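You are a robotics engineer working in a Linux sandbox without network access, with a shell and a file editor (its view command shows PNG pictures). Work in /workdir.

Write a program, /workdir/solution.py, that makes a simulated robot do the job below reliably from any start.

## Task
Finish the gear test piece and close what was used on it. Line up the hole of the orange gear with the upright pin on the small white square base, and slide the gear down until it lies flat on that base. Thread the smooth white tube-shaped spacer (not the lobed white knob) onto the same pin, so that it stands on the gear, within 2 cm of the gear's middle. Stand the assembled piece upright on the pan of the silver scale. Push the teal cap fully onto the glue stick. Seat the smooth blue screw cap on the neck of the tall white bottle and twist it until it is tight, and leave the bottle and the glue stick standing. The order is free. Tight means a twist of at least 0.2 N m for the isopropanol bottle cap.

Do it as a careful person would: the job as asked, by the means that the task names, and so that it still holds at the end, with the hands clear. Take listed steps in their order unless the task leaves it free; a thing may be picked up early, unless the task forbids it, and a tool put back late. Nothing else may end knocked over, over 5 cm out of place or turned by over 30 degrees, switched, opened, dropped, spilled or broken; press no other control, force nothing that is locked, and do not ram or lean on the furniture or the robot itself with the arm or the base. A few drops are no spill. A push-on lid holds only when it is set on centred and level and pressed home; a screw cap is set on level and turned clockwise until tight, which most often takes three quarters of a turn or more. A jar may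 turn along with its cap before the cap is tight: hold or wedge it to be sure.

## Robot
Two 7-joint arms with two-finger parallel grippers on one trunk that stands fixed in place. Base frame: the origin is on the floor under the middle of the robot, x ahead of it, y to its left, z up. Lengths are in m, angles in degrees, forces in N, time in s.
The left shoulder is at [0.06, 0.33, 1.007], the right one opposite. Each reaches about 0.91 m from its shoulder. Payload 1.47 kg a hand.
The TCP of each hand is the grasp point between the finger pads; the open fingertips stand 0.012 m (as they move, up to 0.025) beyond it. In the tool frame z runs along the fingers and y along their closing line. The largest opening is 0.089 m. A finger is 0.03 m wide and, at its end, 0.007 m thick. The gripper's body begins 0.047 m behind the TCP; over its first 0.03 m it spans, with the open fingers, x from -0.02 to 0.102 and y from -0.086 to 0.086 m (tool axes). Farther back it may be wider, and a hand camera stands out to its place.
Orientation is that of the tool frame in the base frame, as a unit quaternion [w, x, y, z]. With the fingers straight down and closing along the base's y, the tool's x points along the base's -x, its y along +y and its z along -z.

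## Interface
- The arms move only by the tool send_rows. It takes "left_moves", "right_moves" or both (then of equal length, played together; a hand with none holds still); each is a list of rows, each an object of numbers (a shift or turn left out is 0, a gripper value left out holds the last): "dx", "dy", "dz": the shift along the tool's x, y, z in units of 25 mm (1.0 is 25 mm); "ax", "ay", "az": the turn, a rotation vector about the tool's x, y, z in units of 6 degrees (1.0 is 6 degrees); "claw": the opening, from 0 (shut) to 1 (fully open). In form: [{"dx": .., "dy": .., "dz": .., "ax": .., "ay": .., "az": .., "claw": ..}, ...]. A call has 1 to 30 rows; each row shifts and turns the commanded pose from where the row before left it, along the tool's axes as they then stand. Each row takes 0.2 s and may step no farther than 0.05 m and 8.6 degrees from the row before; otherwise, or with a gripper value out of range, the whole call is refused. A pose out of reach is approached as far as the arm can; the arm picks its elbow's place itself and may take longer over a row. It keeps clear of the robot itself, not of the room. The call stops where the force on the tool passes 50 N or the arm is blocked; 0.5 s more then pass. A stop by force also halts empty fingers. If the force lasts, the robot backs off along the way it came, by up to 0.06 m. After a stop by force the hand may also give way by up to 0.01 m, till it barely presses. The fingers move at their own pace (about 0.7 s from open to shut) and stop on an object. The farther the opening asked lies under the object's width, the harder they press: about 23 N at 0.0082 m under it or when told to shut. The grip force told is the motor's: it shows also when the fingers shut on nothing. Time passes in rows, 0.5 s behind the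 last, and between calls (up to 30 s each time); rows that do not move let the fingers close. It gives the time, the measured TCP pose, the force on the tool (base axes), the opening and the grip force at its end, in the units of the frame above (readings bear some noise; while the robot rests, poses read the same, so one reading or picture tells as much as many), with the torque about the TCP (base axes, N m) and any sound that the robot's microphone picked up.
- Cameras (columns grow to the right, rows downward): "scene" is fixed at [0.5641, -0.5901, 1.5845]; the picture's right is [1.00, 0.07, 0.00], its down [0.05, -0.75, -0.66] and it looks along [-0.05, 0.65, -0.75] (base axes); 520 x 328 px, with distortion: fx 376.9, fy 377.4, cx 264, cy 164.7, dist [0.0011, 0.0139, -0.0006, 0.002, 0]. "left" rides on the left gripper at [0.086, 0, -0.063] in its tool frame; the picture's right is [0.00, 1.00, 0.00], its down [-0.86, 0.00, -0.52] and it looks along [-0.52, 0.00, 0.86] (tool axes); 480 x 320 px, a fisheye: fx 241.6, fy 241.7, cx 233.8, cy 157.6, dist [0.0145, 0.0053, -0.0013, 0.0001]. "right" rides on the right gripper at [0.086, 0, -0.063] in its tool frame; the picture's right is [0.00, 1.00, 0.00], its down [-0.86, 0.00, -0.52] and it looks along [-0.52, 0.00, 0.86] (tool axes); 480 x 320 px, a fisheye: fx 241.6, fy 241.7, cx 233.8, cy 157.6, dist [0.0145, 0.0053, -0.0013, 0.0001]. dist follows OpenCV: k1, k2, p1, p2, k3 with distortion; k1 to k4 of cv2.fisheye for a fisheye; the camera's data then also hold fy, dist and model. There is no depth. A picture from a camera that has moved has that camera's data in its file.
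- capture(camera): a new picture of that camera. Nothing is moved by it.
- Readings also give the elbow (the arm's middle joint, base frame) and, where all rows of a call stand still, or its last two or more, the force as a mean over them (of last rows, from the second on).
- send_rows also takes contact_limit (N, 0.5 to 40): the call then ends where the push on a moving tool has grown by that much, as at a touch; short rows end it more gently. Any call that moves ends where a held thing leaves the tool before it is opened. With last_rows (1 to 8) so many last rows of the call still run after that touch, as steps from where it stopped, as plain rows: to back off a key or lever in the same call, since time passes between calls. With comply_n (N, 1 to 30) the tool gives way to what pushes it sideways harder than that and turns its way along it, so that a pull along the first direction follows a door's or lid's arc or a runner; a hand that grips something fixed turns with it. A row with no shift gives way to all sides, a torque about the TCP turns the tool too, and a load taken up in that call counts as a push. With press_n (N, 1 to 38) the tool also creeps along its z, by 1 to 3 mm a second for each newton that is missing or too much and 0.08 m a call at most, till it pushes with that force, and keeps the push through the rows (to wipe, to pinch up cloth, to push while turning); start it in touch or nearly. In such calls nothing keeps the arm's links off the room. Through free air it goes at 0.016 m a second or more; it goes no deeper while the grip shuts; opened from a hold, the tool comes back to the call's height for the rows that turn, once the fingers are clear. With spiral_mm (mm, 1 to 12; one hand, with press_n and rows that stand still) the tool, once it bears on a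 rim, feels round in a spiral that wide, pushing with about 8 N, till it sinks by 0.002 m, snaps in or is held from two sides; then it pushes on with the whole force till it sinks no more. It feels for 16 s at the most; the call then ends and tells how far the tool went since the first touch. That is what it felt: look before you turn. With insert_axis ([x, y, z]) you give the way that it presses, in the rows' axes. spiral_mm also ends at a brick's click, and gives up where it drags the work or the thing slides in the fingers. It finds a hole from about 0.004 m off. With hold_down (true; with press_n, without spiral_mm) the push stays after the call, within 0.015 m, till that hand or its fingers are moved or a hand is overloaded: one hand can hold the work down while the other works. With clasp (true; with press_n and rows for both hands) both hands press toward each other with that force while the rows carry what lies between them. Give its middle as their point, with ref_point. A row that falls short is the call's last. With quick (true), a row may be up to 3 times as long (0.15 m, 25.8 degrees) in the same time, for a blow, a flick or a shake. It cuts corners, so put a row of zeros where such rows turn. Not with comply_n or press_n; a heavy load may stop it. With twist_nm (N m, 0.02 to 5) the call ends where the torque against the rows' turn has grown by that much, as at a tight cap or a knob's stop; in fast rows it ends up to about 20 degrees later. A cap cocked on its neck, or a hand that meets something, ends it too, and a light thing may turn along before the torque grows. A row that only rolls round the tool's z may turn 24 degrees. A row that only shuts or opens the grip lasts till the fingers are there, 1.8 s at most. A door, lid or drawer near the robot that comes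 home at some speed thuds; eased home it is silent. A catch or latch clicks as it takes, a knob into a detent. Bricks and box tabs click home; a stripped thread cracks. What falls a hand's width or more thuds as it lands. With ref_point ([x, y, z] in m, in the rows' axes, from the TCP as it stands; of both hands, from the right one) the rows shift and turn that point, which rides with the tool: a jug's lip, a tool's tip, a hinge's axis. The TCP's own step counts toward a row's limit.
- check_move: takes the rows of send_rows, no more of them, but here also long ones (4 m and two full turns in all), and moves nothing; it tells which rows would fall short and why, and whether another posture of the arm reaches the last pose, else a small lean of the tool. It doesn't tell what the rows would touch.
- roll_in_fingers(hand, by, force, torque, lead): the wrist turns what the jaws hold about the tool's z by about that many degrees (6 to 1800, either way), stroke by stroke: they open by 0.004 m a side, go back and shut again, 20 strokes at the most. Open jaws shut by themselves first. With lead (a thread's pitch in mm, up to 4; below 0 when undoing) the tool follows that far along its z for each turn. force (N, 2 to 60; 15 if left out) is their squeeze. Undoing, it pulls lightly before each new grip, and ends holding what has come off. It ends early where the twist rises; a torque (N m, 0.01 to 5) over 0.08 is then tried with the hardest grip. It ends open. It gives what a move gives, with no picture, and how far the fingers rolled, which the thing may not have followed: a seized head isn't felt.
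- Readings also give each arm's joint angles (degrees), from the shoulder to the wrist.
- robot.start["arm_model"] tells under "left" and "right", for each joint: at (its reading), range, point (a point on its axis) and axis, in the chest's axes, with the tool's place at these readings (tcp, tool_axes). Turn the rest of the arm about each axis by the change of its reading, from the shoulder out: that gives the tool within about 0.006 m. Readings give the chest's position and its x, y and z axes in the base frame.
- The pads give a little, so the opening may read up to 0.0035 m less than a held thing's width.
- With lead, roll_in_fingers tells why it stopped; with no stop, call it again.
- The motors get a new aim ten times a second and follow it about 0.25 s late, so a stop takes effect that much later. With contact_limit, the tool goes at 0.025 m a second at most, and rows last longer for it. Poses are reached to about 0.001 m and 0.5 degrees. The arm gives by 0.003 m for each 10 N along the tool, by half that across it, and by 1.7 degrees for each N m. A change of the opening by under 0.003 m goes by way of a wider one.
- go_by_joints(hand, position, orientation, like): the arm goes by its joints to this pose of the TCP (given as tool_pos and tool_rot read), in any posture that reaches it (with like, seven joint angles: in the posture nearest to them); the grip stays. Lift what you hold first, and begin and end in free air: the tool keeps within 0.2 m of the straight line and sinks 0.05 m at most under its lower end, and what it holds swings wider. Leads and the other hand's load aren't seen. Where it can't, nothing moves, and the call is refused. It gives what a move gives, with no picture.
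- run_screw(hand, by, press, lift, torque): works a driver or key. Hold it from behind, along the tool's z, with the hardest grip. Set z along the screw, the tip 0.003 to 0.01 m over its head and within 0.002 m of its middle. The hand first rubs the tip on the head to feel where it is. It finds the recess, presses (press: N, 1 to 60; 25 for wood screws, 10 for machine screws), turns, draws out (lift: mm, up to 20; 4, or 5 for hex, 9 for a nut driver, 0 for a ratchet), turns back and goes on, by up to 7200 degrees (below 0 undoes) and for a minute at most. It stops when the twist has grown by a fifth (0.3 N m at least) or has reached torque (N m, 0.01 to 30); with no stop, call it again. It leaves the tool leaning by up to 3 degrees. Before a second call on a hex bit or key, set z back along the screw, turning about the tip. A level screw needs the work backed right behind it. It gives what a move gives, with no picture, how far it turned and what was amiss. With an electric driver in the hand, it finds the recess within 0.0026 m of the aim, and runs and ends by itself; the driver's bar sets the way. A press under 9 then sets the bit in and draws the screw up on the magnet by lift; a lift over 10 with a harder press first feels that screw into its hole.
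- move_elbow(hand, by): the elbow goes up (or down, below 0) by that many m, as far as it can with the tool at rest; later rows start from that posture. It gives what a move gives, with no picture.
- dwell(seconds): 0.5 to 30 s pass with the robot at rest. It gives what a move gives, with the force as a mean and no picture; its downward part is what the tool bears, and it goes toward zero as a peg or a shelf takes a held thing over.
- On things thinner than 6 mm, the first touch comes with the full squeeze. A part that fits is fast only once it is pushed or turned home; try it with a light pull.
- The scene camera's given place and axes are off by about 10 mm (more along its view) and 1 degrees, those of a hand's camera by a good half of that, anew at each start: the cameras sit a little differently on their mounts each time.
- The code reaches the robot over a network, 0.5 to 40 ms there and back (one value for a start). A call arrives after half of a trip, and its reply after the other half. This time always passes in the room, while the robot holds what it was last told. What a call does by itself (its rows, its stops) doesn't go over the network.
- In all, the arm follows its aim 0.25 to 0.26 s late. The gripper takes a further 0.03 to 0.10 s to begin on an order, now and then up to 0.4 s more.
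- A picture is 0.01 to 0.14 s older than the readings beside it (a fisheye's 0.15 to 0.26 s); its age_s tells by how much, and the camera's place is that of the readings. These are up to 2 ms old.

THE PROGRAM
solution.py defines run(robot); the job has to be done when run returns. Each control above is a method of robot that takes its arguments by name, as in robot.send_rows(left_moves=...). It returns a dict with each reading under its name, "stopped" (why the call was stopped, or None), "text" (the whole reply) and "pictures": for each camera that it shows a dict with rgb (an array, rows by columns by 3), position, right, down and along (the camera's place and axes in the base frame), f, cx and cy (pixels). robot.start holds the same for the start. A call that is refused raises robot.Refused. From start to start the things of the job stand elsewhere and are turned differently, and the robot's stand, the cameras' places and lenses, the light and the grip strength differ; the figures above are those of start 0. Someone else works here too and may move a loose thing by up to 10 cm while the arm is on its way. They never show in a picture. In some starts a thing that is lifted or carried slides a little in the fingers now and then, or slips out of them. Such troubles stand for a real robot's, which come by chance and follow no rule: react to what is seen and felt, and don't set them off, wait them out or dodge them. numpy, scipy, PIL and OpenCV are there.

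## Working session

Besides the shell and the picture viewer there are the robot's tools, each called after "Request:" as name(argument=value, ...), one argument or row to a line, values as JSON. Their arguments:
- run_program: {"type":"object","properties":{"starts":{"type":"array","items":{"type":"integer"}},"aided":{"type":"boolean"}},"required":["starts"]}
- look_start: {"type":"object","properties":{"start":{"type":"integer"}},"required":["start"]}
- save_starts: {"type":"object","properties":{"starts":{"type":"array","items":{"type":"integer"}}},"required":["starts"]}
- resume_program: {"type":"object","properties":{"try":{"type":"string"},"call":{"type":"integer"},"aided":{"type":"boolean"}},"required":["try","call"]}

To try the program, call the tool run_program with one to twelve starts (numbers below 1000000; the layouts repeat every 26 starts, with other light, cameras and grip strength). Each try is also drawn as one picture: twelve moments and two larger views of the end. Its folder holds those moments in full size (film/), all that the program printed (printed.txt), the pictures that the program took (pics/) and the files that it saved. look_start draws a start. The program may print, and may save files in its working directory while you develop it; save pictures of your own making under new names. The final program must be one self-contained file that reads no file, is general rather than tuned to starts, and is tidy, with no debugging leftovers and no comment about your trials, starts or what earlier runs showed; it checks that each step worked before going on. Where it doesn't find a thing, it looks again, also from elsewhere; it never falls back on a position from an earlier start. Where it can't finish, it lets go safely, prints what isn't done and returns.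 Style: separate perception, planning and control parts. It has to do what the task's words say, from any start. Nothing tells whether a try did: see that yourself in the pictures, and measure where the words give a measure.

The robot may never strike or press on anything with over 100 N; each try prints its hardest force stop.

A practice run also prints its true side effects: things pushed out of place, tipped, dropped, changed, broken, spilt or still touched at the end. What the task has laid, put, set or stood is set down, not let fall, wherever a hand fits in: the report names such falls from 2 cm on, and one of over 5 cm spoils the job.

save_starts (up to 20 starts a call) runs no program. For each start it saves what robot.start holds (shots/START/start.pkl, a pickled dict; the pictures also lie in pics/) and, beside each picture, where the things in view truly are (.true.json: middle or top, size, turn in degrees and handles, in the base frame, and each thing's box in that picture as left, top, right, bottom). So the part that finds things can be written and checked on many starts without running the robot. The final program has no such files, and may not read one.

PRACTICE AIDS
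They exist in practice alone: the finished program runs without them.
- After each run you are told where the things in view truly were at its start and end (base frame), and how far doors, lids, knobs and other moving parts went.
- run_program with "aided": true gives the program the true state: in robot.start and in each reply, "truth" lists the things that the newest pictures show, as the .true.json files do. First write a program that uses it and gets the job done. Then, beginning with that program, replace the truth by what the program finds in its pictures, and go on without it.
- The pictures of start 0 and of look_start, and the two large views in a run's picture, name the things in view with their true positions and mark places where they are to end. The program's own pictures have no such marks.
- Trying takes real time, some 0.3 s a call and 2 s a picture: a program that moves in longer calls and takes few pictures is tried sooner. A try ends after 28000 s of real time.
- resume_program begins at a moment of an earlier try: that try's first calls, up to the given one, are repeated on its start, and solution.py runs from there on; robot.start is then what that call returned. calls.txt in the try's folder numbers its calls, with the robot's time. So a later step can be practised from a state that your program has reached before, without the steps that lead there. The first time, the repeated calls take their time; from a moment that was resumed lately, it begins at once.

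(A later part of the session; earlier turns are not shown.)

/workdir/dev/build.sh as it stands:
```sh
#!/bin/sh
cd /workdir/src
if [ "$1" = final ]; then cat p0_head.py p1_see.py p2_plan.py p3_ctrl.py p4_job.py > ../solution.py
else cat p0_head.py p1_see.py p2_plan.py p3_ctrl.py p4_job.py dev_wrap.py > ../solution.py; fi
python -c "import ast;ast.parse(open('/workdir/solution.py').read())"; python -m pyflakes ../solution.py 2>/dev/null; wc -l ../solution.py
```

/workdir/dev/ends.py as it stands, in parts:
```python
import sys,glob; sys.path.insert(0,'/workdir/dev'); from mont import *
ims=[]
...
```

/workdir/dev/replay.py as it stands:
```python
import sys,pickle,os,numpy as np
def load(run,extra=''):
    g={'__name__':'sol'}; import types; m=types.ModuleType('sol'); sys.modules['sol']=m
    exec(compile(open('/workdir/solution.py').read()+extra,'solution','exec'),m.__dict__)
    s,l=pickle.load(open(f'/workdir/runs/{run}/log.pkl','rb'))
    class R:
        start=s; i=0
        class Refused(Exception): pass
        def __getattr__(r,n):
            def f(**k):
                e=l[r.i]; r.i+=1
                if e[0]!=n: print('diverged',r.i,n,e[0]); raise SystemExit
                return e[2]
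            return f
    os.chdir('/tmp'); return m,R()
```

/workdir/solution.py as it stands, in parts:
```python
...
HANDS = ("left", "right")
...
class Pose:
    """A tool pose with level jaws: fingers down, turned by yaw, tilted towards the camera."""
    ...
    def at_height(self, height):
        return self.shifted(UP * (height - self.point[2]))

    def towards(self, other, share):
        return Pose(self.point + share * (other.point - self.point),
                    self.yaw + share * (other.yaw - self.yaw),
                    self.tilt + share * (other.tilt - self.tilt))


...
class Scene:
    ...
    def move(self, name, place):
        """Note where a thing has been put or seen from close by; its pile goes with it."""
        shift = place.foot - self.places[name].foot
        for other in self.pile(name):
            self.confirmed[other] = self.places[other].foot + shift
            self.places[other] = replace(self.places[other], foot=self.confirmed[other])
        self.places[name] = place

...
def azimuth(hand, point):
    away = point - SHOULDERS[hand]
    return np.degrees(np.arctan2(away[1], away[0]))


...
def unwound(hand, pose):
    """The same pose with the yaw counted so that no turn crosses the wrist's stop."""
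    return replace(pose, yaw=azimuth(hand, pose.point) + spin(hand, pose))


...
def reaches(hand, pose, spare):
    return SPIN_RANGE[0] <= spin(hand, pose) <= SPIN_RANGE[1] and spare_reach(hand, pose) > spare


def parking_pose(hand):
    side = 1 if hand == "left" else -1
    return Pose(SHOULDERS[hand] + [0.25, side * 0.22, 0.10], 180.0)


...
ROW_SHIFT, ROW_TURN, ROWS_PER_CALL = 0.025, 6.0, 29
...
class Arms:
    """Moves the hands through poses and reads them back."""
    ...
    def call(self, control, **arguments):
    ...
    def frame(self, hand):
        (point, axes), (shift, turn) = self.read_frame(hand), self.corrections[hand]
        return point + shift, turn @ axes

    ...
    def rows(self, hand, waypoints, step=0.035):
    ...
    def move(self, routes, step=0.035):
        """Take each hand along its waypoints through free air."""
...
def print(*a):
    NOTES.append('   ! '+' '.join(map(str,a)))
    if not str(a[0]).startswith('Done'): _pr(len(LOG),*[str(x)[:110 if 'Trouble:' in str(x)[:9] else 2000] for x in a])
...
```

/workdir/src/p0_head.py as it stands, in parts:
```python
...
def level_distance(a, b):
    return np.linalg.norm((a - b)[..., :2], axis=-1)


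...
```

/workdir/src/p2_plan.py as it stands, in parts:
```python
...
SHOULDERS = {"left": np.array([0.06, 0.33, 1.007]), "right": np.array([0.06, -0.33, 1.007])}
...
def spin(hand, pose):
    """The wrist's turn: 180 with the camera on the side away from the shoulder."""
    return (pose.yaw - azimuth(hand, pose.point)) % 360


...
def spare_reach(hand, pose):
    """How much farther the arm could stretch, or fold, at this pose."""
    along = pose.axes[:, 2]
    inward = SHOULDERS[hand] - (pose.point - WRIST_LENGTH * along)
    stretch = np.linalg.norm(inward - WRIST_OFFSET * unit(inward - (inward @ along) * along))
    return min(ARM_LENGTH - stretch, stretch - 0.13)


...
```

Request:
run_program(
  starts=[1111,1112,1113,1114,1115,1116],
  aided=true,
)

```text
start 1111: the program ran to its end; ended at 515 s after 343 calls; force stops 0; side effects: none; picture: runs/036_start1111/film.png
truly, at the start (base frame, m): printed gear middle [0.369, 0.283, 0.768], turned -134.0 degrees; test axle foot top [0.555, 0.054, 0.767], turned -22.0 degrees; printed spacer middle [0.513, -0.033, 0.772], turned 158.0 degrees; printed test axle middle [0.555, 0.054, 0.782], turned -22.0 degrees; kitchen scale pan top [0.758, -0.1, 0.778], turned -90.0 degrees; glue stick middle [0.55, 0.294, 0.803], turned -168.0 degrees; isopropanol bottle middle [0.476, -0.342, 0.851], turned 68.0 degrees; glue stick cap middle [0.45, 0.28, 0.774], turned -90.0 degrees; isopropanol bottle cap middle [0.5, -0.2, 0.768], turned -90.0 degrees; sponge middle [0.65, 0.19, 0.776]
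truly, at the end (base frame, m): printed gear middle [0.369, 0.283, 0.768], turned -134.0 degrees; test axle foot top [0.555, 0.054, 0.767], turned -22.0 degrees; printed spacer middle [0.513, -0.033, 0.772], turned 158.0 degrees; printed test axle middle [0.555, 0.054, 0.782], turned -22.0 degrees; kitchen scale pan top [0.758, -0.1, 0.778], turned -90.0 degrees; glue stick middle [0.552, 0.294, 0.803], turned -167.0 degrees; isopropanol bottle middle [0.476, -0.339, 0.851], turned 62.0 degrees; isopropanol bottle cap middle [0.476, -0.339, 0.939], turned -50.0 degrees; glue stick cap middle [0.552, 0.294, 0.842], turned -66.0 degrees
truly, parts that move: kitchen scale tare button slides from 0 (shut) to 2 (open) mm: -0 at the start, -0 to -0 on the way, -0 at the end
48 DROP glue cap [ 20. -14.] 0
48 Trouble: -
166 Trouble: the move was stopped: stopped in row 12 (right hand): the held thing left the tool; the commanded pos
176 askew bottle cap (array([ 504., -187.,  776.]), 55, 90.0) ([0.505, -0.188, 0.777], 90, -33.0)
192 Trouble: the bottle cap had to be stood up
219 measure bottle cap 1 q 0.26 [ 493.2 -188.7  760.2] [3.11 2.25]
219 Trouble: the bottle cap is not where it should be
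230 askew bottle cap (array([ 491., -189.,  777.]), 19, 90.0) ([0.491, -0.19, 0.777], 90, -70.0)
243 Trouble: the bottle cap had to be stood up

start 1112: the program ran to its end; ended at 493 s after 306 calls; force stops 0; side effects: none; picture: runs/036_start1112/film.png
truly, at the start (base frame, m): printed gear middle [0.325, 0.109, 0.768], turned -71.0 degrees; test axle foot top [0.483, 0.3, 0.767], turned -4.0 degrees; printed spacer middle [0.462, 0.167, 0.772], turned 102.0 degrees; printed test axle middle [0.483, 0.3, 0.782], turned -4.0 degrees; kitchen scale pan top [0.708, -0.1, 0.778], turned -90.0 degrees; glue stick middle [0.478, 0.474, 0.803], turned -96.0 degrees; isopropanol bottle middle [0.523, -0.168, 0.851], turned 81.0 degrees; kitchen scale tare button middle [0.604, -0.155, 0.779], slid to -0.0 (shut 0.0, open 0.002); isopropanol bottle cap middle [0.45, -0.2, 0.768], turned -90.0 degrees; glue stick cap middle [0.4, 0.28, 0.774], turned -90.0 degrees; printed knob middle [0.61, -0.23, 0.772], turned 12.0 degrees; kitchen scale middle [0.69, -0.1, 0.769], turned -90.0 degrees; sponge middle [0.6, 0.19, 0.776]; slipped failed print middle [0.71, 0.112, 0.774], turned -90.0 degrees
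truly, at the end (base frame, m): printed gear middle [0.325, 0.109, 0.768], turned -71.0 degrees; test axle foot top [0.483, 0.3, 0.767], turned -4.0 degrees; printed spacer middle [0.462, 0.167, 0.772], turned 102.0 degrees; printed test axle middle [0.483, 0.3, 0.782], turned -4.0 degrees; kitchen scale pan top [0.708, -0.1, 0.778], turned -90.0 degrees; glue stick middle [0.479, 0.474, 0.803], turned -96.0 degrees; isopropanol bottle middle [0.528, -0.17, 0.851], turned 60.0 degrees; glue stick cap middle [0.479, 0.474, 0.842], turned -44.0 degrees; sanding block middle [0.585, 0.52, 0.775], turned -95.0 degrees
truly, parts that move: kitchen scale tare button slides from 0 (shut) to 2 (open) mm: -0 at the start, -0 to -0 on the way, -0 at the end
51 DROP glue cap [5. 5.] 90
51 Trouble: -
62 askew glue cap (array([437., 459., 771.]), 49, 90.0) ([0.438, 0.459, 0.773], 90, 140.0)
74 measure glue cap 1 q 0.33 [346.8 286.1 759.3] [-3.29 -4.66]
74 Trouble: the glue cap is not where it should be
85 askew glue cap (array([346., 287., 771.]), 130, 90.0) ([0.347, 0.288, 0.773], 90, 40.0)
91 Trouble: the move was stopped: stopped in row 20 (left hand): the held thing left the tool; the commanded pose
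157 DROP bottle cap [-26.  19.] 180
157 Trouble: -
183 measure bottle cap 1 q 0.27 [ 376.8 -179.   759.3] [5.61 0.38]
183 Trouble: the bottle cap is not where it should be
192 askew bottle cap (array([ 376., -182.,  776.]), 70, 90.0) ([0.376, -0.182, 0.777], 90, -20.0)
206 Trouble: the bottle cap had to be stood up

start 1113: the program ran to its end; ended at 487 s after 303 calls; force stops 0; side effects: none; picture: runs/036_start1113/film.png
truly, at the start (base frame, m): printed gear middle [0.484, 0.293, 0.768], turned 81.0 degrees; test axle foot top [0.599, 0.287, 0.767], turned 14.0 degrees; printed spacer middle [0.621, 0.157, 0.772], turned -154.0 degrees; printed test axle middle [0.599, 0.287, 0.782], turned 14.0 degrees; kitchen scale pan top [0.808, -0.15, 0.778], turned -90.0 degrees; glue stick middle [0.626, 0.061, 0.803], turned 91.0 degrees; isopropanol bottle middle [0.584, -0.364, 0.851], turned 103.0 degrees; glue stick cap middle [0.5, 0.23, 0.774], turned -90.0 degrees; isopropanol bottle cap middle [0.55, -0.25, 0.768], turned -90.0 degrees
truly, at the end (base frame, m): printed gear middle [0.484, 0.293, 0.768], turned 81.0 degrees; test axle foot top [0.599, 0.287, 0.767], turned 14.0 degrees; printed spacer middle [0.621, 0.157, 0.772], turned -154.0 degrees; printed test axle middle [0.599, 0.287, 0.782], turned 14.0 degrees; kitchen scale pan top [0.808, -0.15, 0.778], turned -90.0 degrees; glue stick middle [0.627, 0.06, 0.803], turned 91.0 degrees; isopropanol bottle middle [0.579, -0.376, 0.851], turned 96.0 degrees; isopropanol bottle cap middle [0.579, -0.376, 0.939], turned 94.0 degrees
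truly, parts that move: kitchen scale tare button slides from 0 (shut) to 2 (open) mm: -0 at the start, -0 to -0 on the way, -0 at the end; filament dryer key slides from 0 (shut) to 3 (open) mm: -0 at the start, -0 to -0 on the way, -0 at the end
52 DROP glue cap [2. 3.] 90
52 Trouble: -
63 askew glue cap (array([597., 107., 772.]), 158, 90.0) ([0.596, 0.107, 0.773], 90, -111.0)
76 Trouble: the glue cap had to be stood up
130 DROP bottle cap [11. 33.] 180
130 Trouble: -
160 measure bottle cap 1 q 0.27 [ 492.1 -200.4  759.8] [3.1 1.1]
160 Trouble: the bottle cap is not where it should be
171 askew bottle cap (array([ 489., -202.,  777.]), 20, 90.0) ([0.488, -0.202, 0.777], 90, 110.0)
188 Trouble: the bottle cap had to be stood up
221 in hand bottle cap later [-0.15 -0.07  7.8 ] true [-0.76  0.22  7.94]

start 1114: the program ran to its end; ended at 512 s after 326 calls; force stops 0; side effects: none; picture: runs/036_start1114/film.png
truly, at the start (base frame, m): printed gear middle [0.452, 0.188, 0.768], turned 68.0 degrees; test axle foot top [0.54, 0.051, 0.767], turned 125.0 degrees; printed spacer middle [0.459, 0.003, 0.772], turned 67.0 degrees; printed test axle middle [0.54, 0.051, 0.782], turned 125.0 degrees; kitchen scale pan top [0.708, -0.1, 0.778], turned -90.0 degrees; glue stick middle [0.339, 0.339, 0.803], turned 121.0 degrees; isopropanol bottle middle [0.372, 0.028, 0.851], turned -45.0 degrees; glue stick cap middle [0.4, 0.28, 0.774], turned -90.0 degrees; usb stick middle [0.575, 0.34, 0.764], turned -70.0 degrees; sponge middle [0.6, 0.19, 0.776]
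truly, at the end (base frame, m): printed gear middle [0.452, 0.188, 0.768], turned 68.0 degrees; test axle foot top [0.54, 0.051, 0.767], turned 125.0 degrees; printed spacer middle [0.459, 0.003, 0.772], turned 67.0 degrees; printed test axle middle [0.54, 0.051, 0.782], turned 125.0 degrees; kitchen scale pan top [0.708, -0.1, 0.778], turned -90.0 degrees; glue stick middle [0.339, 0.339, 0.803], turned 121.0 degrees; isopropanol bottle middle [0.376, 0.03, 0.851], turned -73.0 degrees; glue stick cap middle [0.339, 0.339, 0.842], turned 62.0 degrees; sanding block middle [0.585, 0.52, 0.775], turned -95.0 degrees
truly, parts that move: kitchen scale tare button slides from 0 (shut) to 2 (open) mm: -0 at the start, -0 to -0 on the way, -0 at the end
48 DROP glue cap [-28. -24.] 0
48 Trouble: -
116 DROP bottle cap [ -2. -20.] 180
116 Trouble: -
143 measure bottle cap 1 q 0.39 [ 403.  -191.3  760.7] [ 4.14 -1.22]
143 Trouble: the bottle cap had to be stood up
152 askew bottle cap (array([ 402., -191.,  777.]), 169, 90.0) ([0.402, -0.191, 0.777], 90, 80.0)
169 Trouble: the bottle cap had to be stood up
206 measure bottle cap 1 q 0.38 [ 404.2 -197.5  760.7] [4.14 1.26]
206 Trouble: the bottle cap had to be stood up
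217 askew bottle cap (array([ 403., -200.,  777.]), 59, 90.0) ([0.404, -0.199, 0.777], 90, 150.0)
234 Trouble: the bottle cap had to be stood up

start 1115: the program ran to its end; ended at 466 s after 288 calls; force stops 0; side effects: none; picture: runs/036_start1115/film.png
truly, at the start (base frame, m): printed gear middle [0.45, 0.057, 0.768], turned 75.0 degrees; test axle foot top [0.556, -0.045, 0.767], turned 68.0 degrees; printed spacer middle [0.406, 0.191, 0.772], turned 102.0 degrees; printed test axle middle [0.556, -0.045, 0.782], turned 68.0 degrees; kitchen scale pan top [0.758, -0.1, 0.778], turned -90.0 degrees; glue stick middle [0.552, 0.18, 0.803], turned 55.0 degrees; isopropanol bottle middle [0.587, -0.303, 0.851], turned 85.0 degrees; glue stick cap middle [0.45, 0.28, 0.774], turned -90.0 degrees; sponge middle [0.65, 0.19, 0.776]; isopropanol bottle cap middle [0.5, -0.2, 0.768], turned -90.0 degrees
truly, at the end (base frame, m): printed gear middle [0.45, 0.057, 0.768], turned 75.0 degrees; test axle foot top [0.556, -0.045, 0.767], turned 68.0 degrees; printed spacer middle [0.406, 0.191, 0.772], turned 102.0 degrees; printed test axle middle [0.556, -0.045, 0.782], turned 68.0 degrees; kitchen scale pan top [0.758, -0.1, 0.778], turned -90.0 degrees; glue stick middle [0.554, 0.181, 0.803], turned 54.0 degrees; isopropanol bottle middle [0.598, -0.328, 0.851], turned 130.0 degrees; isopropanol bottle cap middle [0.598, -0.328, 0.939], turned 86.0 degrees
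truly, parts that move: kitchen scale tare button slides from 0 (shut) to 2 (open) mm: -0 at the start, -0 to -0 on the way, -0 at the end; filament dryer key slides from 0 (shut) to 3 (open) mm: -0 at the start, -0 to -0 on the way, -0 at the end
52 DROP glue cap [  9. -11.] 90
52 Trouble: -
61 askew glue cap (array([497., 211., 771.]), 129, 90.0) ([0.498, 0.212, 0.773], 90, -141.0)
79 Trouble: the glue cap had to be stood up
133 DROP bottle cap [-6. 27.] 180
133 Trouble: -
156 measure bottle cap 1 q 0.21 [ 503.5 -182.6  759.6] [ 4.24 -2.84]
156 Trouble: the bottle cap is not where it should be
167 askew bottle cap (array([ 501., -184.,  776.]), 20, 90.0) ([0.501, -0.183, 0.777], 90, 112.0)
180 Trouble: the bottle cap had to be stood up

start 1116: the program ran to its end; ended at 831 s after 506 calls; force stops 0; side effects: glue stick/cap tipped; picture: runs/036_start1116/film.png
truly, at the start (base frame, m): printed gear middle [0.415, 0.16, 0.768], turned -82.0 degrees; test axle foot top [0.576, 0.025, 0.767], turned 32.0 degrees; printed spacer middle [0.478, 0.14, 0.772], turned -41.0 degrees; printed test axle middle [0.576, 0.025, 0.782], turned 32.0 degrees; kitchen scale pan top [0.758, -0.15, 0.778], turned -90.0 degrees; glue stick middle [0.527, 0.128, 0.803], turned -164.0 degrees; isopropanol bottle middle [0.48, -0.064, 0.851], turned -7.0 degrees; glue stick cap middle [0.45, 0.23, 0.774], turned -90.0 degrees; sponge middle [0.65, 0.14, 0.776]; usb stick middle [0.625, 0.29, 0.764], turned -70.0 degrees; isopropanol bottle cap middle [0.5, -0.25, 0.768], turned -90.0 degrees; peeled brim middle [0.735, 0.185, 0.76], turned -162.0 degrees
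truly, at the end (base frame, m): printed gear middle [0.386, 0.207, 0.768], turned -73.0 degrees; test axle foot top [0.576, 0.025, 0.767], turned 32.0 degrees; printed spacer middle [0.478, 0.14, 0.772], turned -41.0 degrees; printed test axle middle [0.576, 0.025, 0.782], turned 32.0 degrees; kitchen scale pan top [0.758, -0.15, 0.778], turned -90.0 degrees; glue stick middle [0.527, 0.128, 0.803], turned -164.0 degrees; isopropanol bottle middle [0.484, -0.066, 0.851], turned -35.0 degrees
truly, parts that move: kitchen scale tare button slides from 0 (shut) to 2 (open) mm: -0 at the start, -0 to -0 on the way, -0 at the end
51 DROP glue cap [25. 26.] 180
51 Trouble: -
79 measure glue cap 1 q 0.36 [459.4 220.5 760.4] [-0.14  1.29]
79 Trouble: the glue cap had to be stood up
88 askew glue cap (array([459., 219., 771.]), 79, 90.0) ([0.46, 0.218, 0.773], 90, -10.0)
106 Trouble: the glue cap had to be stood up
136 measure glue cap 1 q 0.38 [460.3 222.3 760.4] [0.14 1.99]
136 Trouble: the glue cap had to be stood up
145 askew glue cap (array([460., 220., 771.]), 79, 90.0) ([0.461, 0.22, 0.773], 90, -10.0)
151 Trouble: the move was stopped: stopped in row 25 (left hand): the held thing left the tool; the commanded pose
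161 askew glue cap (array([413., 264., 772.]), 155, 90.0) ([0.414, 0.264, 0.773], 90, -115.0)
170 Trouble: the right hand fell short of its aim
179 askew glue stick None ([0.527, 0.128, 0.803], 0, -164.0)
244 measure glue cap 1 q 0.37 [460.2 219.3 760.4] [ 0.1  -0.99]
244 Trouble: the glue cap had to be stood up
253 askew glue cap (array([460., 217., 771.]), 79, 90.0) ([0.461, 0.217, 0.773], 90, -10.0)
260 Trouble: the move was stopped: stopped in row 4 (left hand): the held thing left the tool; the commanded pose 
270 askew glue cap (array([505., 249., 771.]), 31, 90.0) ([0.506, 0.249, 0.773], 90, 122.0)
277 Trouble: the move was stopped: stopped in row 22 (left hand): the held thing left the tool; the commanded pose
307 measure glue cap 1 q 0.26 [429.3 239.2 760.4] [-0.36 -0.17]
307 Trouble: the glue cap is not where it should be
307 Not done: the cap on the glue stick
324 DROP bottle cap [-30.   7.] 180
324 Trouble: -
346 Trouble: the move was stopped: stopped in row 16 (right hand): the arm was blocked (arm near the robot's body)
356 measure bottle cap 1 q 0.05 [ 396.6 -510.4  760.4] [ 8.79 -9.94]
356 Trouble: the bottle cap is not where it should be
386 measure bottle cap 1 q 0.44 [ 391.2 -264.9  760.4] [0.53 4.59]
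386 Trouble: the bottle cap had to be stood up
397 askew bottle cap (array([ 389., -267.,  776.]), 48, 90.0) ([0.39, -0.266, 0.777], 90, -41.0)
414 Trouble: the bottle cap had to be stood up
```

```bash
cd /workdir; cat dev/n.py; show(){ grep -E "^($2) " runs/$1/notes.txt | sed -e 's#run/attempt/##' -e 's#<locals>##' | awk '{n=split($3,a,"/"); $3=a[n-2]"/"a[n-1]"/"a[n]; print}' | cut -c1-230; echo; }; show 036_start1111 '16[3-6]'; show 036_start1112 '8[7-9]|9[01]'; show 036_start1116 '14[7-9]|15[01]|16[2-9]|170|25[6-9]|260|27[4-7]|34[4-9]'
```

```text
import sys,re,glob
run=glob.glob(f'/workdir/runs/*{sys.argv[1]}')[-1]; a,b=int(sys.argv[2]),int(sys.argv[3]); cur=0; W=int(sys.argv[4]) if len(sys.argv)>4 else 170
for l in open(run+'/notes.txt'):
    m=re.match(r'(\d+) (\S+) (\S+) (.*)',l)
    if m: cur=int(m[1])
    if a<=cur<=b:
        if m:
            if m[2]=='capture' or 'settle' in m[3]: continue
            l=f"{cur} {'/'.join(m[3].split('/')[3:]).replace('/travel/go/move','~').replace('bring_over_carrier','boc')} {m[4]}".replace('stopped in row','STOP').replace("{'contact_limit': 4.0}",'')
        print(l.rstrip()[:W])
163 send_rows pinch/settle/move | r t232.9 [0.5064, -0.1876, 0.7901] F[-0.3, 0.3, -0.3] Tz0.02 w0.052 j7 -29.0
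164 send_rows pinch/settle/move | r t233.8 [0.5058, -0.1886, 0.7904] F[-0.2, -0.1, 0.7] Tz0.0 w0.052 j7 -28.7
165 send_rows _boc2/pinch/set_opening | r t235.0 [0.5058, -0.1885, 0.7905] F[0.5, -0.1, 0.7] Tz0.0 w0.0335 j7 -28.7
166 send_rows travel/go/move | r t237.8 [0.5103, -0.188, 0.836] F[-0.1, -0.7, -0.4] Tz-0.03 w0.0 j7 -2.0 stopped in row 12 (right hand): the held thing left the tool; the commanded pose is now the measured one

87 send_rows travel/go/move | l t157.3 [0.3401, 0.2968, 0.8428] F[-0.4, 0.3, -0.6] Tz0.04 w0.0428 j7 96.3
88 send_rows stand_up/pinch/feel_towards {'contact_limit': 4.0} | l t161.6 [0.3398, 0.2951, 0.7899] F[-0.4, -0.4, 1.4] Tz0.01 w0.0428 j7 78.7
89 send_rows pinch/settle/move | l t162.5 [0.3403, 0.2956, 0.79] F[0.3, -0.3, 0.3] Tz0.02 w0.0428 j7 78.6
90 send_rows stand_up/pinch/set_opening | l t163.6 [0.3403, 0.2956, 0.79] F[-0.4, -0.5, 0.4] Tz0.02 w0.0247 j7 78.6
91 send_rows travel/go/move | l t168.4 [0.3475, 0.274, 0.8295] F[0.2, -0.7, 0.4] Tz0.02 w0.0 j7 130.1 stopped in row 20 (left hand): the held thing left the tool; the commanded pose is now the measured one

147 send_rows travel/go/move | l t244.7 [0.4627, 0.234, 0.8418] F[0.5, -0.4, 0.7] Tz0.01 w0.0427 j7 53.8
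148 send_rows stand_up/pinch/feel_towards {'contact_limit': 4.0} | l t248.8 [0.4652, 0.235, 0.792] F[-0.9, 0.5, 0.7] Tz0.02 w0.0427 j7 52.3
149 send_rows pinch/settle/move | l t249.7 [0.464, 0.2344, 0.7919] F[0.0, 0.6, 0.8] Tz-0.02 w0.0427 j7 53.0
150 send_rows stand_up/pinch/set_opening | l t250.8 [0.4641, 0.2343, 0.7919] F[0.1, -0.1, -1.1] Tz-0.01 w0.0248 j7 53.0
151 send_rows travel/go/move | l t256.4 [0.4653, 0.2382, 0.8301] F[-0.1, -0.3, 0.4] Tz0.03 w0.0001 j7 -114.7 stopped in row 25 (left hand): the held thing left the tool; the commanded pose is now the measured one
162 send_rows travel/go/move | l t276.6 [0.3091, 0.5498, 1.1072] F[0.1, 0.4, 0.4] Tz-0.05 w0.0433 j7 -42.0
163 send_rows stand_up/pinch/set_opening | r t277.8 [0.3086, -0.5466, 1.1062] F[-0.2, 0.8, 0.0] Tz0.03 w0.0429 j7 -18.8
164 send_rows travel/go/move | r t284.3 [0.396, 0.2714, 0.8419] F[0.1, 0.6, 0.6] Tz0.01 w0.0429 j7 -70.5
165 send_rows stand_up/pinch/feel_towards {'contact_limit': 4.0} | r t288.4 [0.4015, 0.2733, 0.7931] F[0.2, 0.1, 0.1] Tz-0.02 w0.0429 j7 -68.8
166 send_rows pinch/settle/move | r t289.3 [0.3989, 0.2721, 0.7931] F[0.1, 0.0, 0.3] Tz0.01 w0.0429 j7 -67.9
167 send_rows stand_up/pinch/set_opening | r t290.4 [0.3989, 0.2721, 0.7931] F[-0.1, 0.1, 1.2] Tz0.02 w0.025 j7 -67.9
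168 send_rows travel/go/move | r t296.8 [0.4008, 0.2599, 0.8289] F[-0.2, 0.3, 0.6] Tz0.02 w0.025 j7 71.4
169 send_rows travel/go/move | r t297.5 [0.4009, 0.2598, 0.8289] F[0.1, 1.0, 0.5] Tz0.02 w0.025 j7 71.4
170 send_rows set_down/go/move | r t298.2 [0.4009, 0.2598, 0.829] F[-0.2, 0.2, 0.3] Tz0.01 w0.025 j7 71.4
256 send_rows stand_up/pinch/feel_towards {'contact_limit': 4.0} | l t423.5 [0.4644, 0.2315, 0.7924] F[-0.1, 0.1, 0.2] Tz0.0 w0.0428 j7 65.5
257 send_rows pinch/settle/move | l t424.4 [0.4643, 0.2315, 0.7924] F[0.6, -0.2, 0.7] Tz0.04 w0.0428 j7 65.7
258 send_rows stand_up/pinch/set_opening | l t425.3 [0.4642, 0.2315, 0.7924] F[0.1, 0.5, 0.1] Tz0.0 w0.0249 j7 65.7
259 send_rows travel/go/move | l t431.9 [0.4648, 0.2382, 0.8294] F[-0.5, -1.0, 0.2] Tz-0.01 w0.0243 j7 -141.4
260 send_rows travel/go/move | l t433.7 [0.4644, 0.2395, 0.8303] F[0.2, -0.5, -0.7] Tz0.0 w0.0003 j7 -144.2 stopped in row 4 (left hand): the held thing left the tool; the commanded pose is now the measured one
274 send_rows pinch/settle/move | l t460.2 [0.5192, 0.2572, 0.7909] F[0.6, -0.1, 0.1] Tz0.01 w0.0429 j7 3.6
275 send_rows pinch/settle/move | l t461.1 [0.5188, 0.2561, 0.7912] F[-0.2, -0.4, -0.3] Tz0.03 w0.0429 j7 3.8
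276 send_rows stand_up/pinch/set_opening | l t462.2 [0.5186, 0.256, 0.7912] F[0.1, -0.1, 0.0] Tz0.02 w0.0245 j7 3.8
277 send_rows travel/go/move | l t467.1 [0.4766, 0.2426, 0.83] F[-0.7, -0.9, -0.2] Tz-0.01 w0.0 j7 -131.3 stopped in row 22 (left hand): the held thing left the tool; the commanded pose is now the measured one
344 send_rows pinch/settle/move | r t580.0 [0.4604, -0.2105, 0.7935] F[0.0, 0.9, 0.6] Tz0.03 w0.0525 j7 5.7
345 send_rows stand_up/pinch/set_opening | r t581.1 [0.46, -0.2114, 0.7934] F[-0.2, 0.0, 0.7] Tz-0.01 w0.0329 j7 5.9
346 send_rows travel/go/move | r t585.1 [0.4185, -0.2134, 0.8293] F[0.7, 0.0, 0.0] Tz-0.02 w0.0329 j7 7.5 stopped in row 16 (right hand): the arm was blocked (arm near the robot's body); the commanded pose is now the measured one
347 send_rows recover/untangle/rise | r t589.0 [0.4192, -0.2125, 1.1072] F[-0.3, 0.4, 0.4] Tz-0.03 w0.0329 j7 18.1
348 go_by_joints recover/untangle/swing_to {'hand': 'right', 'position': [0.31, -0.55, 1.107], 'orientation': [-3.749399456654644e-33, 1.0, -6.123233995736766e-17, -6.123233995736766e-17], 'like': [0.0, -32.0, -28.0, 119.0, -14.0,
349 send_rows travel/go/move | r t596.2 [0.3789, -0.4783, 0.8056] F[0.1, 0.3, 0.3] Tz0.0 w0.0329 j7 161.1
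```

```bash
cd /workdir; OMP_NUM_THREADS=1 python - <<'E'
import pickle,numpy as np
s,log=pickle.load(open('runs/036_start1116/log.pkl','rb'))
last=None
for i,(n,k,r,st) in enumerate(log):
    t=r.get('truth') or []; t=t if isinstance(t,list) else t['things']
    for x in t:
        if x['name']=='printed gear' and x['size'][0]>.045 and x['centre'][0]<.8:
            if last is None or np.linalg.norm(np.array(x['centre'])-last[1])>.002: print(last and last[0],i+1,x['centre'])
            last=(i+1,np.array(x['centre']))
print(s['arm_model']['right']['range'])
print([e[2] for e in log if e[0]=='check_move'][:1])
print({k:v for k,v in log[169][2].items() if k not in('pictures','truth','text')})
E
cat > /tmp/inj5.py <<'E'

def _main(r):
    a=Arms(r); rng=np.random.default_rng(1); out=[]
    a.move({h:[parking_pose(h)] for h in HANDS})
    for i in range(900):
        hand=HANDS[i%2]; side=1 if hand=='left' else -1
        while True:
            p=np.array([rng.uniform(.3,.68),side*rng.uniform(-.3,.55),.79]); tilt=rng.choice([-32.,32.,45.,58.])
            g=Pose(p,azimuth(hand,p)+rng.uniform(35,325),tilt); up=replace(g,tilt=0.).at_height(.88)
            if reaches(hand,g,.004) and reaches(hand,up,.004): break
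        start=a.pose(hand); way=[start.towards(unwound(hand,up),s) for s in np.linspace(0,1,8)[1:]]+[unwound(hand,replace(up,tilt=tilt/2)),unwound(hand,g.at_height(.86)),unwound(hand,g)]
        point,axes=a.frame(hand); rows=[]
        for pose in way:
            rows.append(dict(zip(("dx","dy","dz","ax","ay","az"),map(float,(*((pose.point-point)@axes/ROW_SHIFT),*(Rotation.from_matrix(axes.T@pose.axes).as_rotvec(degrees=True)/ROW_TURN)))))); point,axes=pose.point,pose.axes
        rep=a.call('check_move',**{hand+'_moves':rows}); out.append((hand,p,g.yaw,tilt,rep['text']))
    _pk.dump(out,open('reach.pkl','wb'))
E
dev/build.sh; cat /tmp/inj5.py >> solution.py
```

```text
None 1 [0.415, 0.16, 0.768]
38 39 [0.389, 0.208, 0.768]
302 303 [0.386, 0.207, 0.768]
[[-175.0, 175.0], [-116.0, 118.0], [-175.0, 175.0], [-3.0, 181.0], [-175.0, 175.0], [-95.0, 178.0], [-175.0, 175.0]]
[{'stopped': None, 'text': 'every row is in reach', 'every row is in reach': '', 'truth': [{'name': 'printed gear', 'centre': [0.386, 0.207, 0.768], 'size': [0.053, 0.05, 0.016], 'yaw': -73.0, 'tilt': 0, 'foot_top_z': [0.76, 0.776]}, {'name': 'test axle foot', 'top': [0.576, 0.025, 0.767], 'size': [0.06, 0.06], 'yaw': 32.0}, {'name': 'printed spacer', 'centre': [0.478, 0.14, 0.772], 'size': [0.03, 0.029, 0.025], 'yaw': -41.0, 'tilt': 0, 'foot_top_z': [0.76, 0.785]}, {'name': 'printed test axle', 'centre': [0.576, 0.025, 0.782], 'size': [0.06, 0.06, 0.045], 'yaw': 32.0, 'tilt': 0, 'foot_top_z': [0.76, 0.805]}, {'name': 'kitchen scale pan', 'top': [0.758, -0.15, 0.778], 'size': [0.146, 0.14], 'yaw': -90.0}, {'name': 'glue stick', 'centre': [0.527, 0.128, 0.803], 'size': [0.025, 0.025, 0.087], 'yaw': -164.0, 'tilt': 0, 'foot_top_z': [0.76, 0.847]}, {'name': 'isopropanol bottle', 'centre': [0.481, -0.067,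 0.851], 'size': [0.07, 0.07, 0.183], 'yaw': -37.0, 'tilt': 0, 'foot_top_z': [0.76, 0.943]}, {'name': 'isopropanol bottle cap', 'centre': [0.481, -0.067, 0.941], 'size': [0.034, 0.034, 0.016], 'yaw': -48.0, 'tilt': 0, 'foot_top_z': [0.933, 0.949]}, {'name': 'kitchen scale tare button', 'centre': [0.654, -0.205, 0.779], 'handles': [[0.654, -0.205, 0.781]], 'moves': 'slides', 'axis': [0.0, 0.0, -1.0], 'now': -0.0, 'shut_open': [0.0, 0.002]}, {'name': 'kitchen scale', 'centre': [0.74, -0.15, 0.769], 'size': [0.17, 0.22, 0.018], 'yaw': -90.0, 'tilt': 0, 'foot_top_z': [0.76, 0.778]}, {'name': 'printed knob', 'centre': [0.66, -0.28, 0.772], 'size': [0.038, 0.033, 0.025], 'yaw': 12.0, 'tilt': 0, 'foot_top_z': [0.76, 0.785]}, {'name': 'sponge', 'centre': [0.65, 0.14, 0.776], 'corners': [[0.684, 0.098, 0.763], [0.676, 0.187, 0.763], [0.616, 0.182, 0.777], [0.624, 0.093, 0.789]], 'top_z': 0.792}, {'name': 'slipped failed print', 'centre': [0.76, 0.062, 0.774], 'size': [0.032, 0.027, 0.02], 'yaw': -90.0, 'tilt': 0, 'foot_top_z': [0.764, 0.784]}, {'name': 'glue stick cap', 'centre': [0.432, 0.236, 0.773], 'size': [0.025, 0.025, 0.028], 'yaw': 30.0, 'tilt': 90, 'foot_top_z': [0.758, 0.787]}, {'name': 'scrap tray', 'centre': [0.8, 0.08, 0.777], 'size': [0.13, 0.1, 0.035], 'yaw': 0.0, 'tilt': 0, 'foot_top_z': [0.76, 0.795]}, {'name': 'torn failed print', 'centre': [0.8, 0.098, 0.773], 'size': [0.032, 0.032, 0.019], 'yaw': -78.0, 'tilt': 0, 'foot_top_z': [0.764, 0.783]}], 'pictures': {}}]
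{'stopped': None, 'clock': 298.2, 'left_tool_pos': [0.3092, 0.5496, 1.1071], 'left_tool_rot': [-0.001, 1.0, 0.001, 0.002], 'left_force': [-0.3, 0.9, 0.0], 'left_wrist_torque': [-0.01, 0.01, -0.01], 'left_width': 0.0433, 'left_finger_force': 0.0, 'left_joint angles': [-42.9, -27.7, 1.1, 120.2, 0.6, 87.4, -41.9], 'left_elbow': [-0.0056, 0.2687, 1.2948], 'right_tool_pos': [0.4009, 0.2598, 0.829], 'right_tool_rot': [0.001, 0.914, -0.003, 0.405], 'right_force': [-0.2, 0.2, 0.3], 'right_wrist_torque': [-0.01, 0.03, 0.01], 'right_width': 0.025, 'right_finger_force': 28.2, 'right_joint angles': [115.9, 68.1, -63.2, 91.1, 15.4, 33.9, 71.4], 'right_elbow': [-0.0221, -0.0567, 1.0932], 'right hand out of reach, approached as far as the arm can': 'row 1 (row 1: the arm would meet the other arm; short by 0.001 m and 7.0 degrees)', "right joints allow a turn about the tool's z of": [0.0, -290.0], 'chest position': [-0.0002, -0.0, 1.007], 'chest axes': [[1.0, 0.0, 0.0], [0.0, 1.0, 0.0], [0.0, 0.0, 1.0]]}
1952 ../solution.py
```

Request:
run_program(
  starts=[1117],
  aided=true,
)

```text
start 1117: the program ran to its end; ended at 25 s after 901 calls; force stops 0; side effects: none; picture: runs/037_start1117/film.png
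truly, at the start (base frame, m): printed gear middle [0.414, -0.057, 0.768], turned 134.0 degrees; test axle foot top [0.49, 0.09, 0.767], turned 7.0 degrees; printed spacer middle [0.508, -0.151, 0.772], turned -19.0 degrees; printed test axle middle [0.49, 0.09, 0.782], turned 7.0 degrees; kitchen scale pan top [0.708, -0.1, 0.778], turned -90.0 degrees; glue stick middle [0.323, 0.285, 0.803], turned 1.0 degrees; isopropanol bottle middle [0.365, -0.158, 0.851], turned 69.0 degrees; glue stick cap middle [0.4, 0.28, 0.774], turned -90.0 degrees; isopropanol bottle cap middle [0.45, -0.2, 0.768], turned -90.0 degrees; sponge middle [0.6, 0.19, 0.776]
truly, at the end (base frame, m): printed gear middle [0.414, -0.057, 0.768], turned 134.0 degrees; test axle foot top [0.49, 0.09, 0.767], turned 7.0 degrees; printed spacer middle [0.508, -0.151, 0.772], turned -19.0 degrees; printed test axle middle [0.49, 0.09, 0.782], turned 7.0 degrees; kitchen scale pan top [0.708, -0.1, 0.778], turned -90.0 degrees; glue stick middle [0.323, 0.285, 0.803], turned 1.0 degrees; isopropanol bottle middle [0.365, -0.158, 0.851], turned 69.0 degrees; sanding block middle [0.585, 0.52, 0.775], turned -95.0 degrees; glue stick cap middle [0.4, 0.28, 0.774], turned -90.0 degrees
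```

```bash
cd /workdir; dev/build.sh >/dev/null; cat > /tmp/t31.py <<'E'
import sys,pickle,re,collections; sys.path.insert(0,'/workdir/dev')
from replay import load
import numpy as np
m,r=load('035_start1101')
D=pickle.load(open('/workdir/runs/037_start1117/reach.pkl','rb'))
R=[]
for h,p,yaw,tilt,t in D:
    g=m.Pose(p,yaw,tilt); side=1 if h=='left' else -1; w=p-.247*g.axes[:,2]
    sp=m.spin(h,g); bad='every row' not in t
    R.append((tilt,bad,w[0],side*w[1],m.level_distance(w,m.SHOULDERS[h]),sp if side<0 else 360-sp,m.spare_reach(h,g),p[0],side*p[1],side))
    if bad: R[-1]+=(re.sub(r'[\d.]+','',t)[:100],)
print(collections.Counter((x[0],x[-1]) for x in R if x[1]).most_common(12))
A=np.array([x[:10] for x in R])
import matplotlib; matplotlib.use('Agg'); import matplotlib.pyplot as P
f,ax=P.subplots(2,4,figsize=(16,8))
for i,t in enumerate((-32,32,45,58)):
    B=A[A[:,0]==t]; c=np.where(B[:,1]>0,'r','g')
    ax[0,i].scatter(B[:,2],B[:,3],c=c,s=14); ax[0,i].set_title(f'tilt {t}: wrist x,y {B[:,1].mean():.2f}')
    ax[1,i].scatter(B[:,4],B[:,5],c=c,s=14); ax[1,i].set_title('wrist dist, spin')
P.tight_layout(); P.savefig('/tmp/a.png',dpi=80)
E
OMP_NUM_THREADS=1 python /tmp/t31.py
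```

```text
[((np.float64(58.0), 'left hand would fall short: row ,  (row : the arm would meet the other arm; short by  m and  degrees'), 1)]Traceback (most recent call last):
  File "/tmp/t31.py", line 14, in <module>
    import matplotlib; matplotlib.use('Agg'); import matplotlib.pyplot as P
    ^^^^^^^^^^^^^^^^^
ModuleNotFoundError: No module named 'matplotlib'
```

View /tmp/a.png

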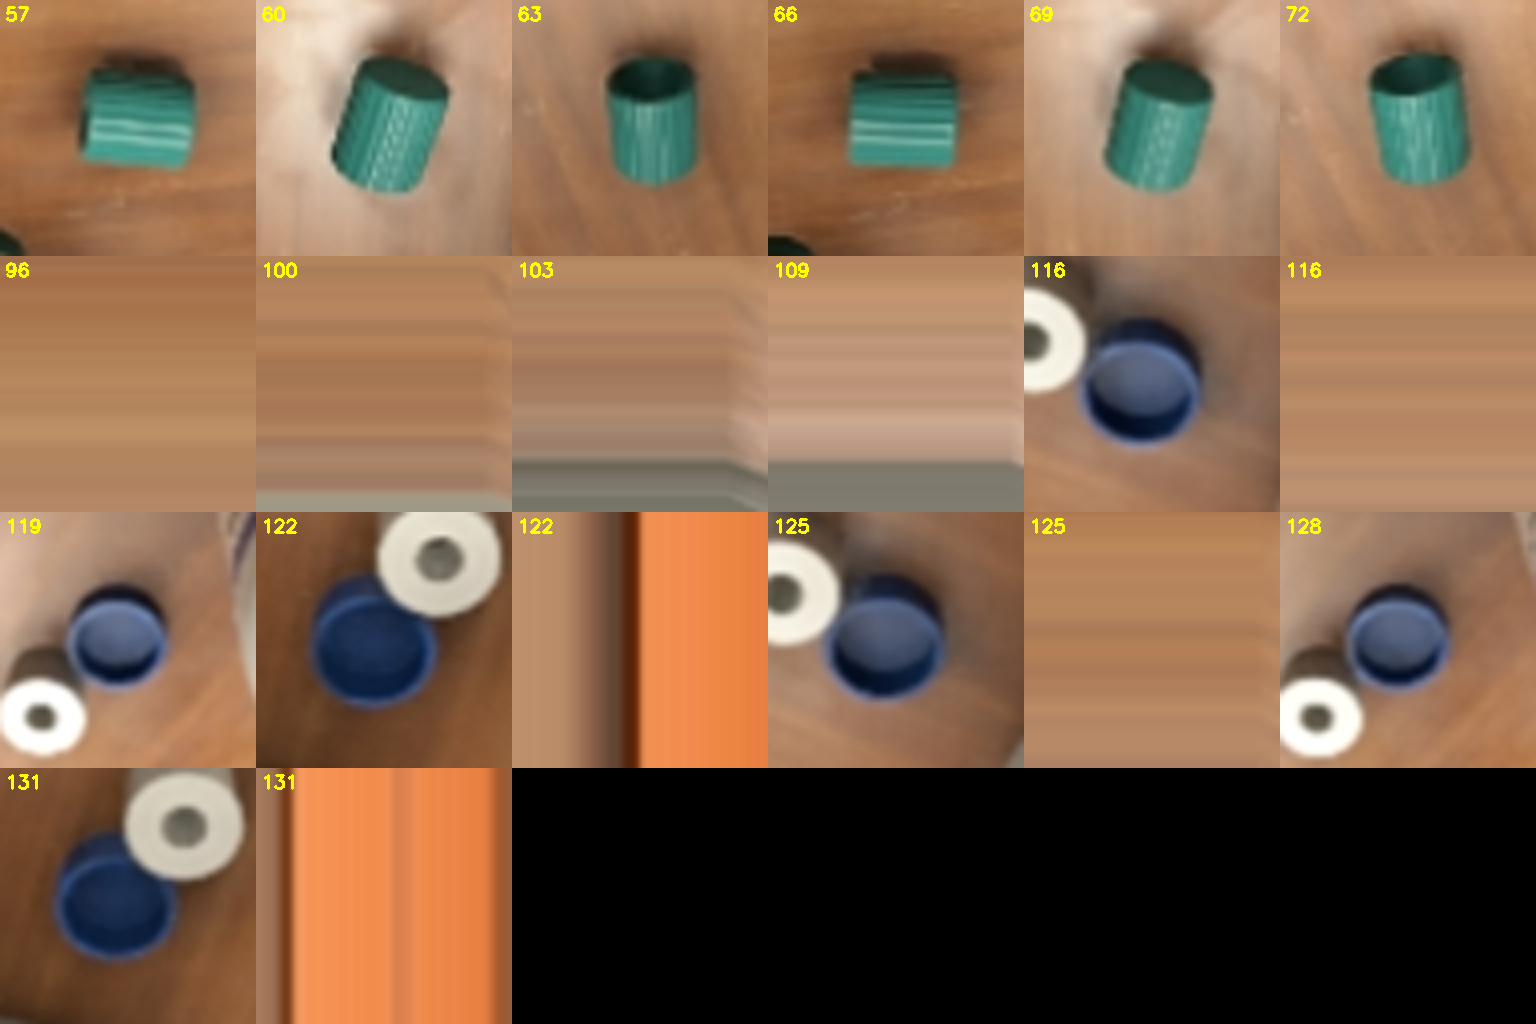

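```bash
cd /workdir; cat > /tmp/t32.py <<'E'
import sys,pickle,glob; sys.path.insert(0,'/workdir/dev')
from replay import load
import numpy as np
m,r=load('035_start1101')
for run in sorted(glob.glob('/workdir/runs/%s*'%sys.argv[1])):
    s,log=pickle.load(open(run+'/log.pkl','rb'))
    for i,(n,k,rep,st) in enumerate(log):
        if n=='send_rows' and ('release' in st and 'set_opening' in st or 'pinch' in st and 'feel_towards' in st or rep['stopped'] and 'blocked' in rep['stopped']):
            h=[h for h in m.HANDS if h+'_moves' in k][0]
            A=m.Rotation.from_quat(np.roll(rep[h+'_tool_rot'],-1)).as_matrix(); p=np.array(rep[h+'_tool_pos'])
            yaw,tilt=np.degrees(np.arctan2([-A[0,1],A[2,0]],[A[1,1],-A[2,2]])); g=m.Pose(p,yaw,tilt)
            if tilt>35 or rep['stopped'] and 'blocked' in rep['stopped']: print(run[-4:],i+1,h[0],p[:2].round(2),round(tilt),'spin',round(m.spin(h,g)),'wd %.2f spare %.2f'%(m.level_distance(p-.247*A[:,2],m.SHOULDERS[h]),m.spare_reach(h,g)),np.round(rep[h+'_joint angles']).astype(int),np.round(rep[h+'_elbow'],2),'BLOCKED' if rep['stopped'] and 'blocked' in rep['stopped'] else '')
E
OMP_NUM_THREADS=1 python /tmp/t32.py 036
```

```text
1111 44 l [0.46 0.3 ] 58 spin 148 wd 0.25 spare 0.07 [  43    6  -54  158  120   50 -158] [0.13 0.32 1.3 ] 
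1111 188 r [ 0.49 -0.19] 58 spin 172 wd 0.24 spare 0.11 [ -4  43  30 157  18 -78 -17] [ 0.29 -0.32  1.19] 
1111 215 r [ 0.47 -0.2 ] 58 spin 182 wd 0.22 spare 0.10 [-22  47  38 162   3 -77 -31] [ 0.3  -0.39  1.18] 
1111 239 r [ 0.47 -0.19] 58 spin 182 wd 0.22 spare 0.11 [-13  43  29 161   1 -77 -22] [ 0.29 -0.36  1.19] 
1111 244 r [ 0.43 -0.21] 58 spin 182 wd 0.18 spare 0.03 [-21  13  37 176   0 -64  -9] [ 0.17 -0.34  1.28] BLOCKED
1112 47 l [0.42 0.44] 58 spin 213 wd 0.24 spare 0.06 [ 54  39 -29 162  61 -47  28] [0.21 0.17 1.21] 
1112 92 l [0.35 0.27] 43 spin 247 wd 0.28 spare 0.07 [ -8 -21  46 165 -46  42 130] [-0.01  0.29  1.29] 
1112 153 r [ 0.43 -0.18] 58 spin 145 wd 0.26 spare 0.07 [-51 -82  97 163 -48 -30 135] [-0.08 -0.07  1.04] 
1112 179 r [ 0.36 -0.2 ] 58 spin 227 wd 0.24 spare 0.05 [  36    5  -42  163   96   59 -163] [ 0.13 -0.32  1.29] 
1112 202 r [ 0.36 -0.18] 58 spin 134 wd 0.24 spare 0.05 [ 32   4  24 163 -96  57 164] [ 0.1  -0.28  1.3 ] 
1113 48 l [0.58 0.11] 58 spin 182 wd 0.35 spare 0.21 [-27  67  61 136  21 -67 -61] [0.33 0.42 1.1 ] 
1113 66 l [0.58 0.11] 58 spin 180 wd 0.35 spare 0.22 [ -53   65   68  132 -160   43  104] [0.27 0.52 1.12] 
1113 126 r [ 0.58 -0.27] 58 spin 67 wd 0.63 spare 0.08 [ 65  78 -67  80  15  86 111] [ 0.23 -0.09  1.05] 
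1113 156 r [ 0.47 -0.21] 58 spin 183 wd 0.22 spare 0.10 [-31  51  42 162   2 -77 -38] [ 0.3  -0.43  1.16] 
1113 184 r [ 0.47 -0.21] 58 spin 183 wd 0.21 spare 0.10 [-26  49  38 162   0 -78 -33] [ 0.29 -0.41  1.17] 
1113 189 r [ 0.43 -0.22] 58 spin 183 wd 0.17 spare 0.02 [-20   9  33 178  -4 -63  -6] [ 0.15 -0.33  1.29] BLOCKED
1114 44 l [0.41 0.3 ] 58 spin 47 wd 0.52 spare 0.18 [  20   40  -36  108   39  101 -175] [0.27 0.28 1.21] 
1114 112 r [ 0.41 -0.18] 58 spin 245 wd 0.35 spare 0.15 [   6   15  -10  145   77   63 -157] [ 0.18 -0.33  1.28] 
1114 139 r [ 0.38 -0.19] 58 spin 145 wd 0.21 spare 0.04 [  48    2    0  166 -115   52  166] [ 0.1  -0.29  1.3 ] 
1114 165 r [ 0.4  -0.19] 58 spin 178 wd 0.15 spare 0.05 [  96  -46 -102  170 -175   49  124] [ 0.13 -0.54  1.2 ] 
1114 202 r [ 0.39 -0.22] 58 spin 222 wd 0.23 spare 0.05 [  80  -68 -100  169   44  -11 -136] [ 0.06 -0.61  1.11] 
1114 230 r [ 0.39 -0.21] 58 spin 139 wd 0.24 spare 0.05 [  33    4   13  162 -106   55  165] [ 0.11 -0.28  1.3 ] 
1115 48 l [0.48 0.24] 58 spin 142 wd 0.29 spare 0.11 [  13    9  -17  151  112   51 -157] [0.16 0.32 1.29] 
1115 75 l [0.45 0.15] 58 spin 155 wd 0.26 spare 0.10 [ 37  46 -34 152 -44 -83  10] [0.27 0.21 1.18] 
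1115 129 r [ 0.51 -0.18] 58 spin 76 wd 0.57 spare 0.14 [ 63  45 -29 100 -28  76 137] [ 0.19 -0.13  1.18] 
1115 152 r [ 0.48 -0.19] 58 spin 181 wd 0.23 spare 0.11 [-24  50  41 159   5 -77 -34] [ 0.3  -0.4   1.16] 
1115 157 r [ 0.44 -0.2 ] 58 spin 181 wd 0.19 spare 0.04 [-22  15  40 174   3 -64 -11] [ 0.18 -0.34  1.28] BLOCKED
1115 176 r [ 0.48 -0.18] 58 spin 181 wd 0.23 spare 0.12 [-11  43  29 159   3 -75 -22] [ 0.29 -0.35  1.19] 
1116 47 l [0.52 0.24] 58 spin 63 wd 0.60 spare 0.11 [ -17   46   13   89   30   90 -145] [0.3  0.39 1.18] 
1116 75 l [0.46 0.24] 58 spin 93 wd 0.45 spare 0.26 [ -12   27    0  125   56   71 -153] [0.23 0.37 1.24] 
1116 102 l [0.46 0.24] 58 spin 93 wd 0.46 spare 0.26 [ -16   27    4  125   55   70 -152] [0.23 0.38 1.25] 
1116 132 l [0.46 0.24] 58 spin 93 wd 0.45 spare 0.26 [ -19   27    8  126   54   69 -151] [0.23 0.38 1.24] 
1116 183 r [0.45 0.2 ] 58 spin 176 wd 0.45 spare 0.21 [  91   46  -38  105  170   20 -143] [ 0.09 -0.09  1.18] 
1116 240 l [0.46 0.24] 58 spin 93 wd 0.46 spare 0.26 [ -34   29   23  126   48   64 -148] [0.22 0.42 1.24] 
1116 261 l [0.46 0.24] 58 spin 93 wd 0.45 spare 0.26 [ -37   23   26  127   48   68 -144] [0.2  0.41 1.26] 
1116 278 l [0.48 0.24] 39 spin 120 wd 0.37 spare 0.17 [-115   -9  113  143   72   47 -131] [0.13 0.29 1.3 ] 
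1116 303 l [0.42 0.25] 58 spin 132 wd 0.28 spare 0.09 [-108   77   58  157  -72   11  -47] [0.01 0.62 1.05] 
1116 320 r [ 0.46 -0.21] 58 spin 147 wd 0.27 spare 0.09 [120  86 -82 160 -46 -34 134] [-0.04 -0.05  1.02] 
1116 346 r [ 0.42 -0.21] 37 spin 178 wd 0.23 spare 0.04 [-21  -5  38 174  -5 -27   8] [ 0.08 -0.3   1.3 ] BLOCKED
1116 352 r [ 0.38 -0.48] 58 spin 145 wd 0.21 spare 0.04 [  12    1  -16  165 -115   51  166] [ 0.12 -0.33  1.3 ] 
1116 382 r [ 0.37 -0.29] 58 spin 222 wd 0.21 spare 0.03 [  52  -78 -130  166  -89   14  -42] [-0.09 -0.58  1.03] 
1116 410 r [ 0.38 -0.28] 58 spin 221 wd 0.22 spare 0.04 [  65  -64 -106  174   22   -9 -120] [-0.01 -0.6   1.12] 
```

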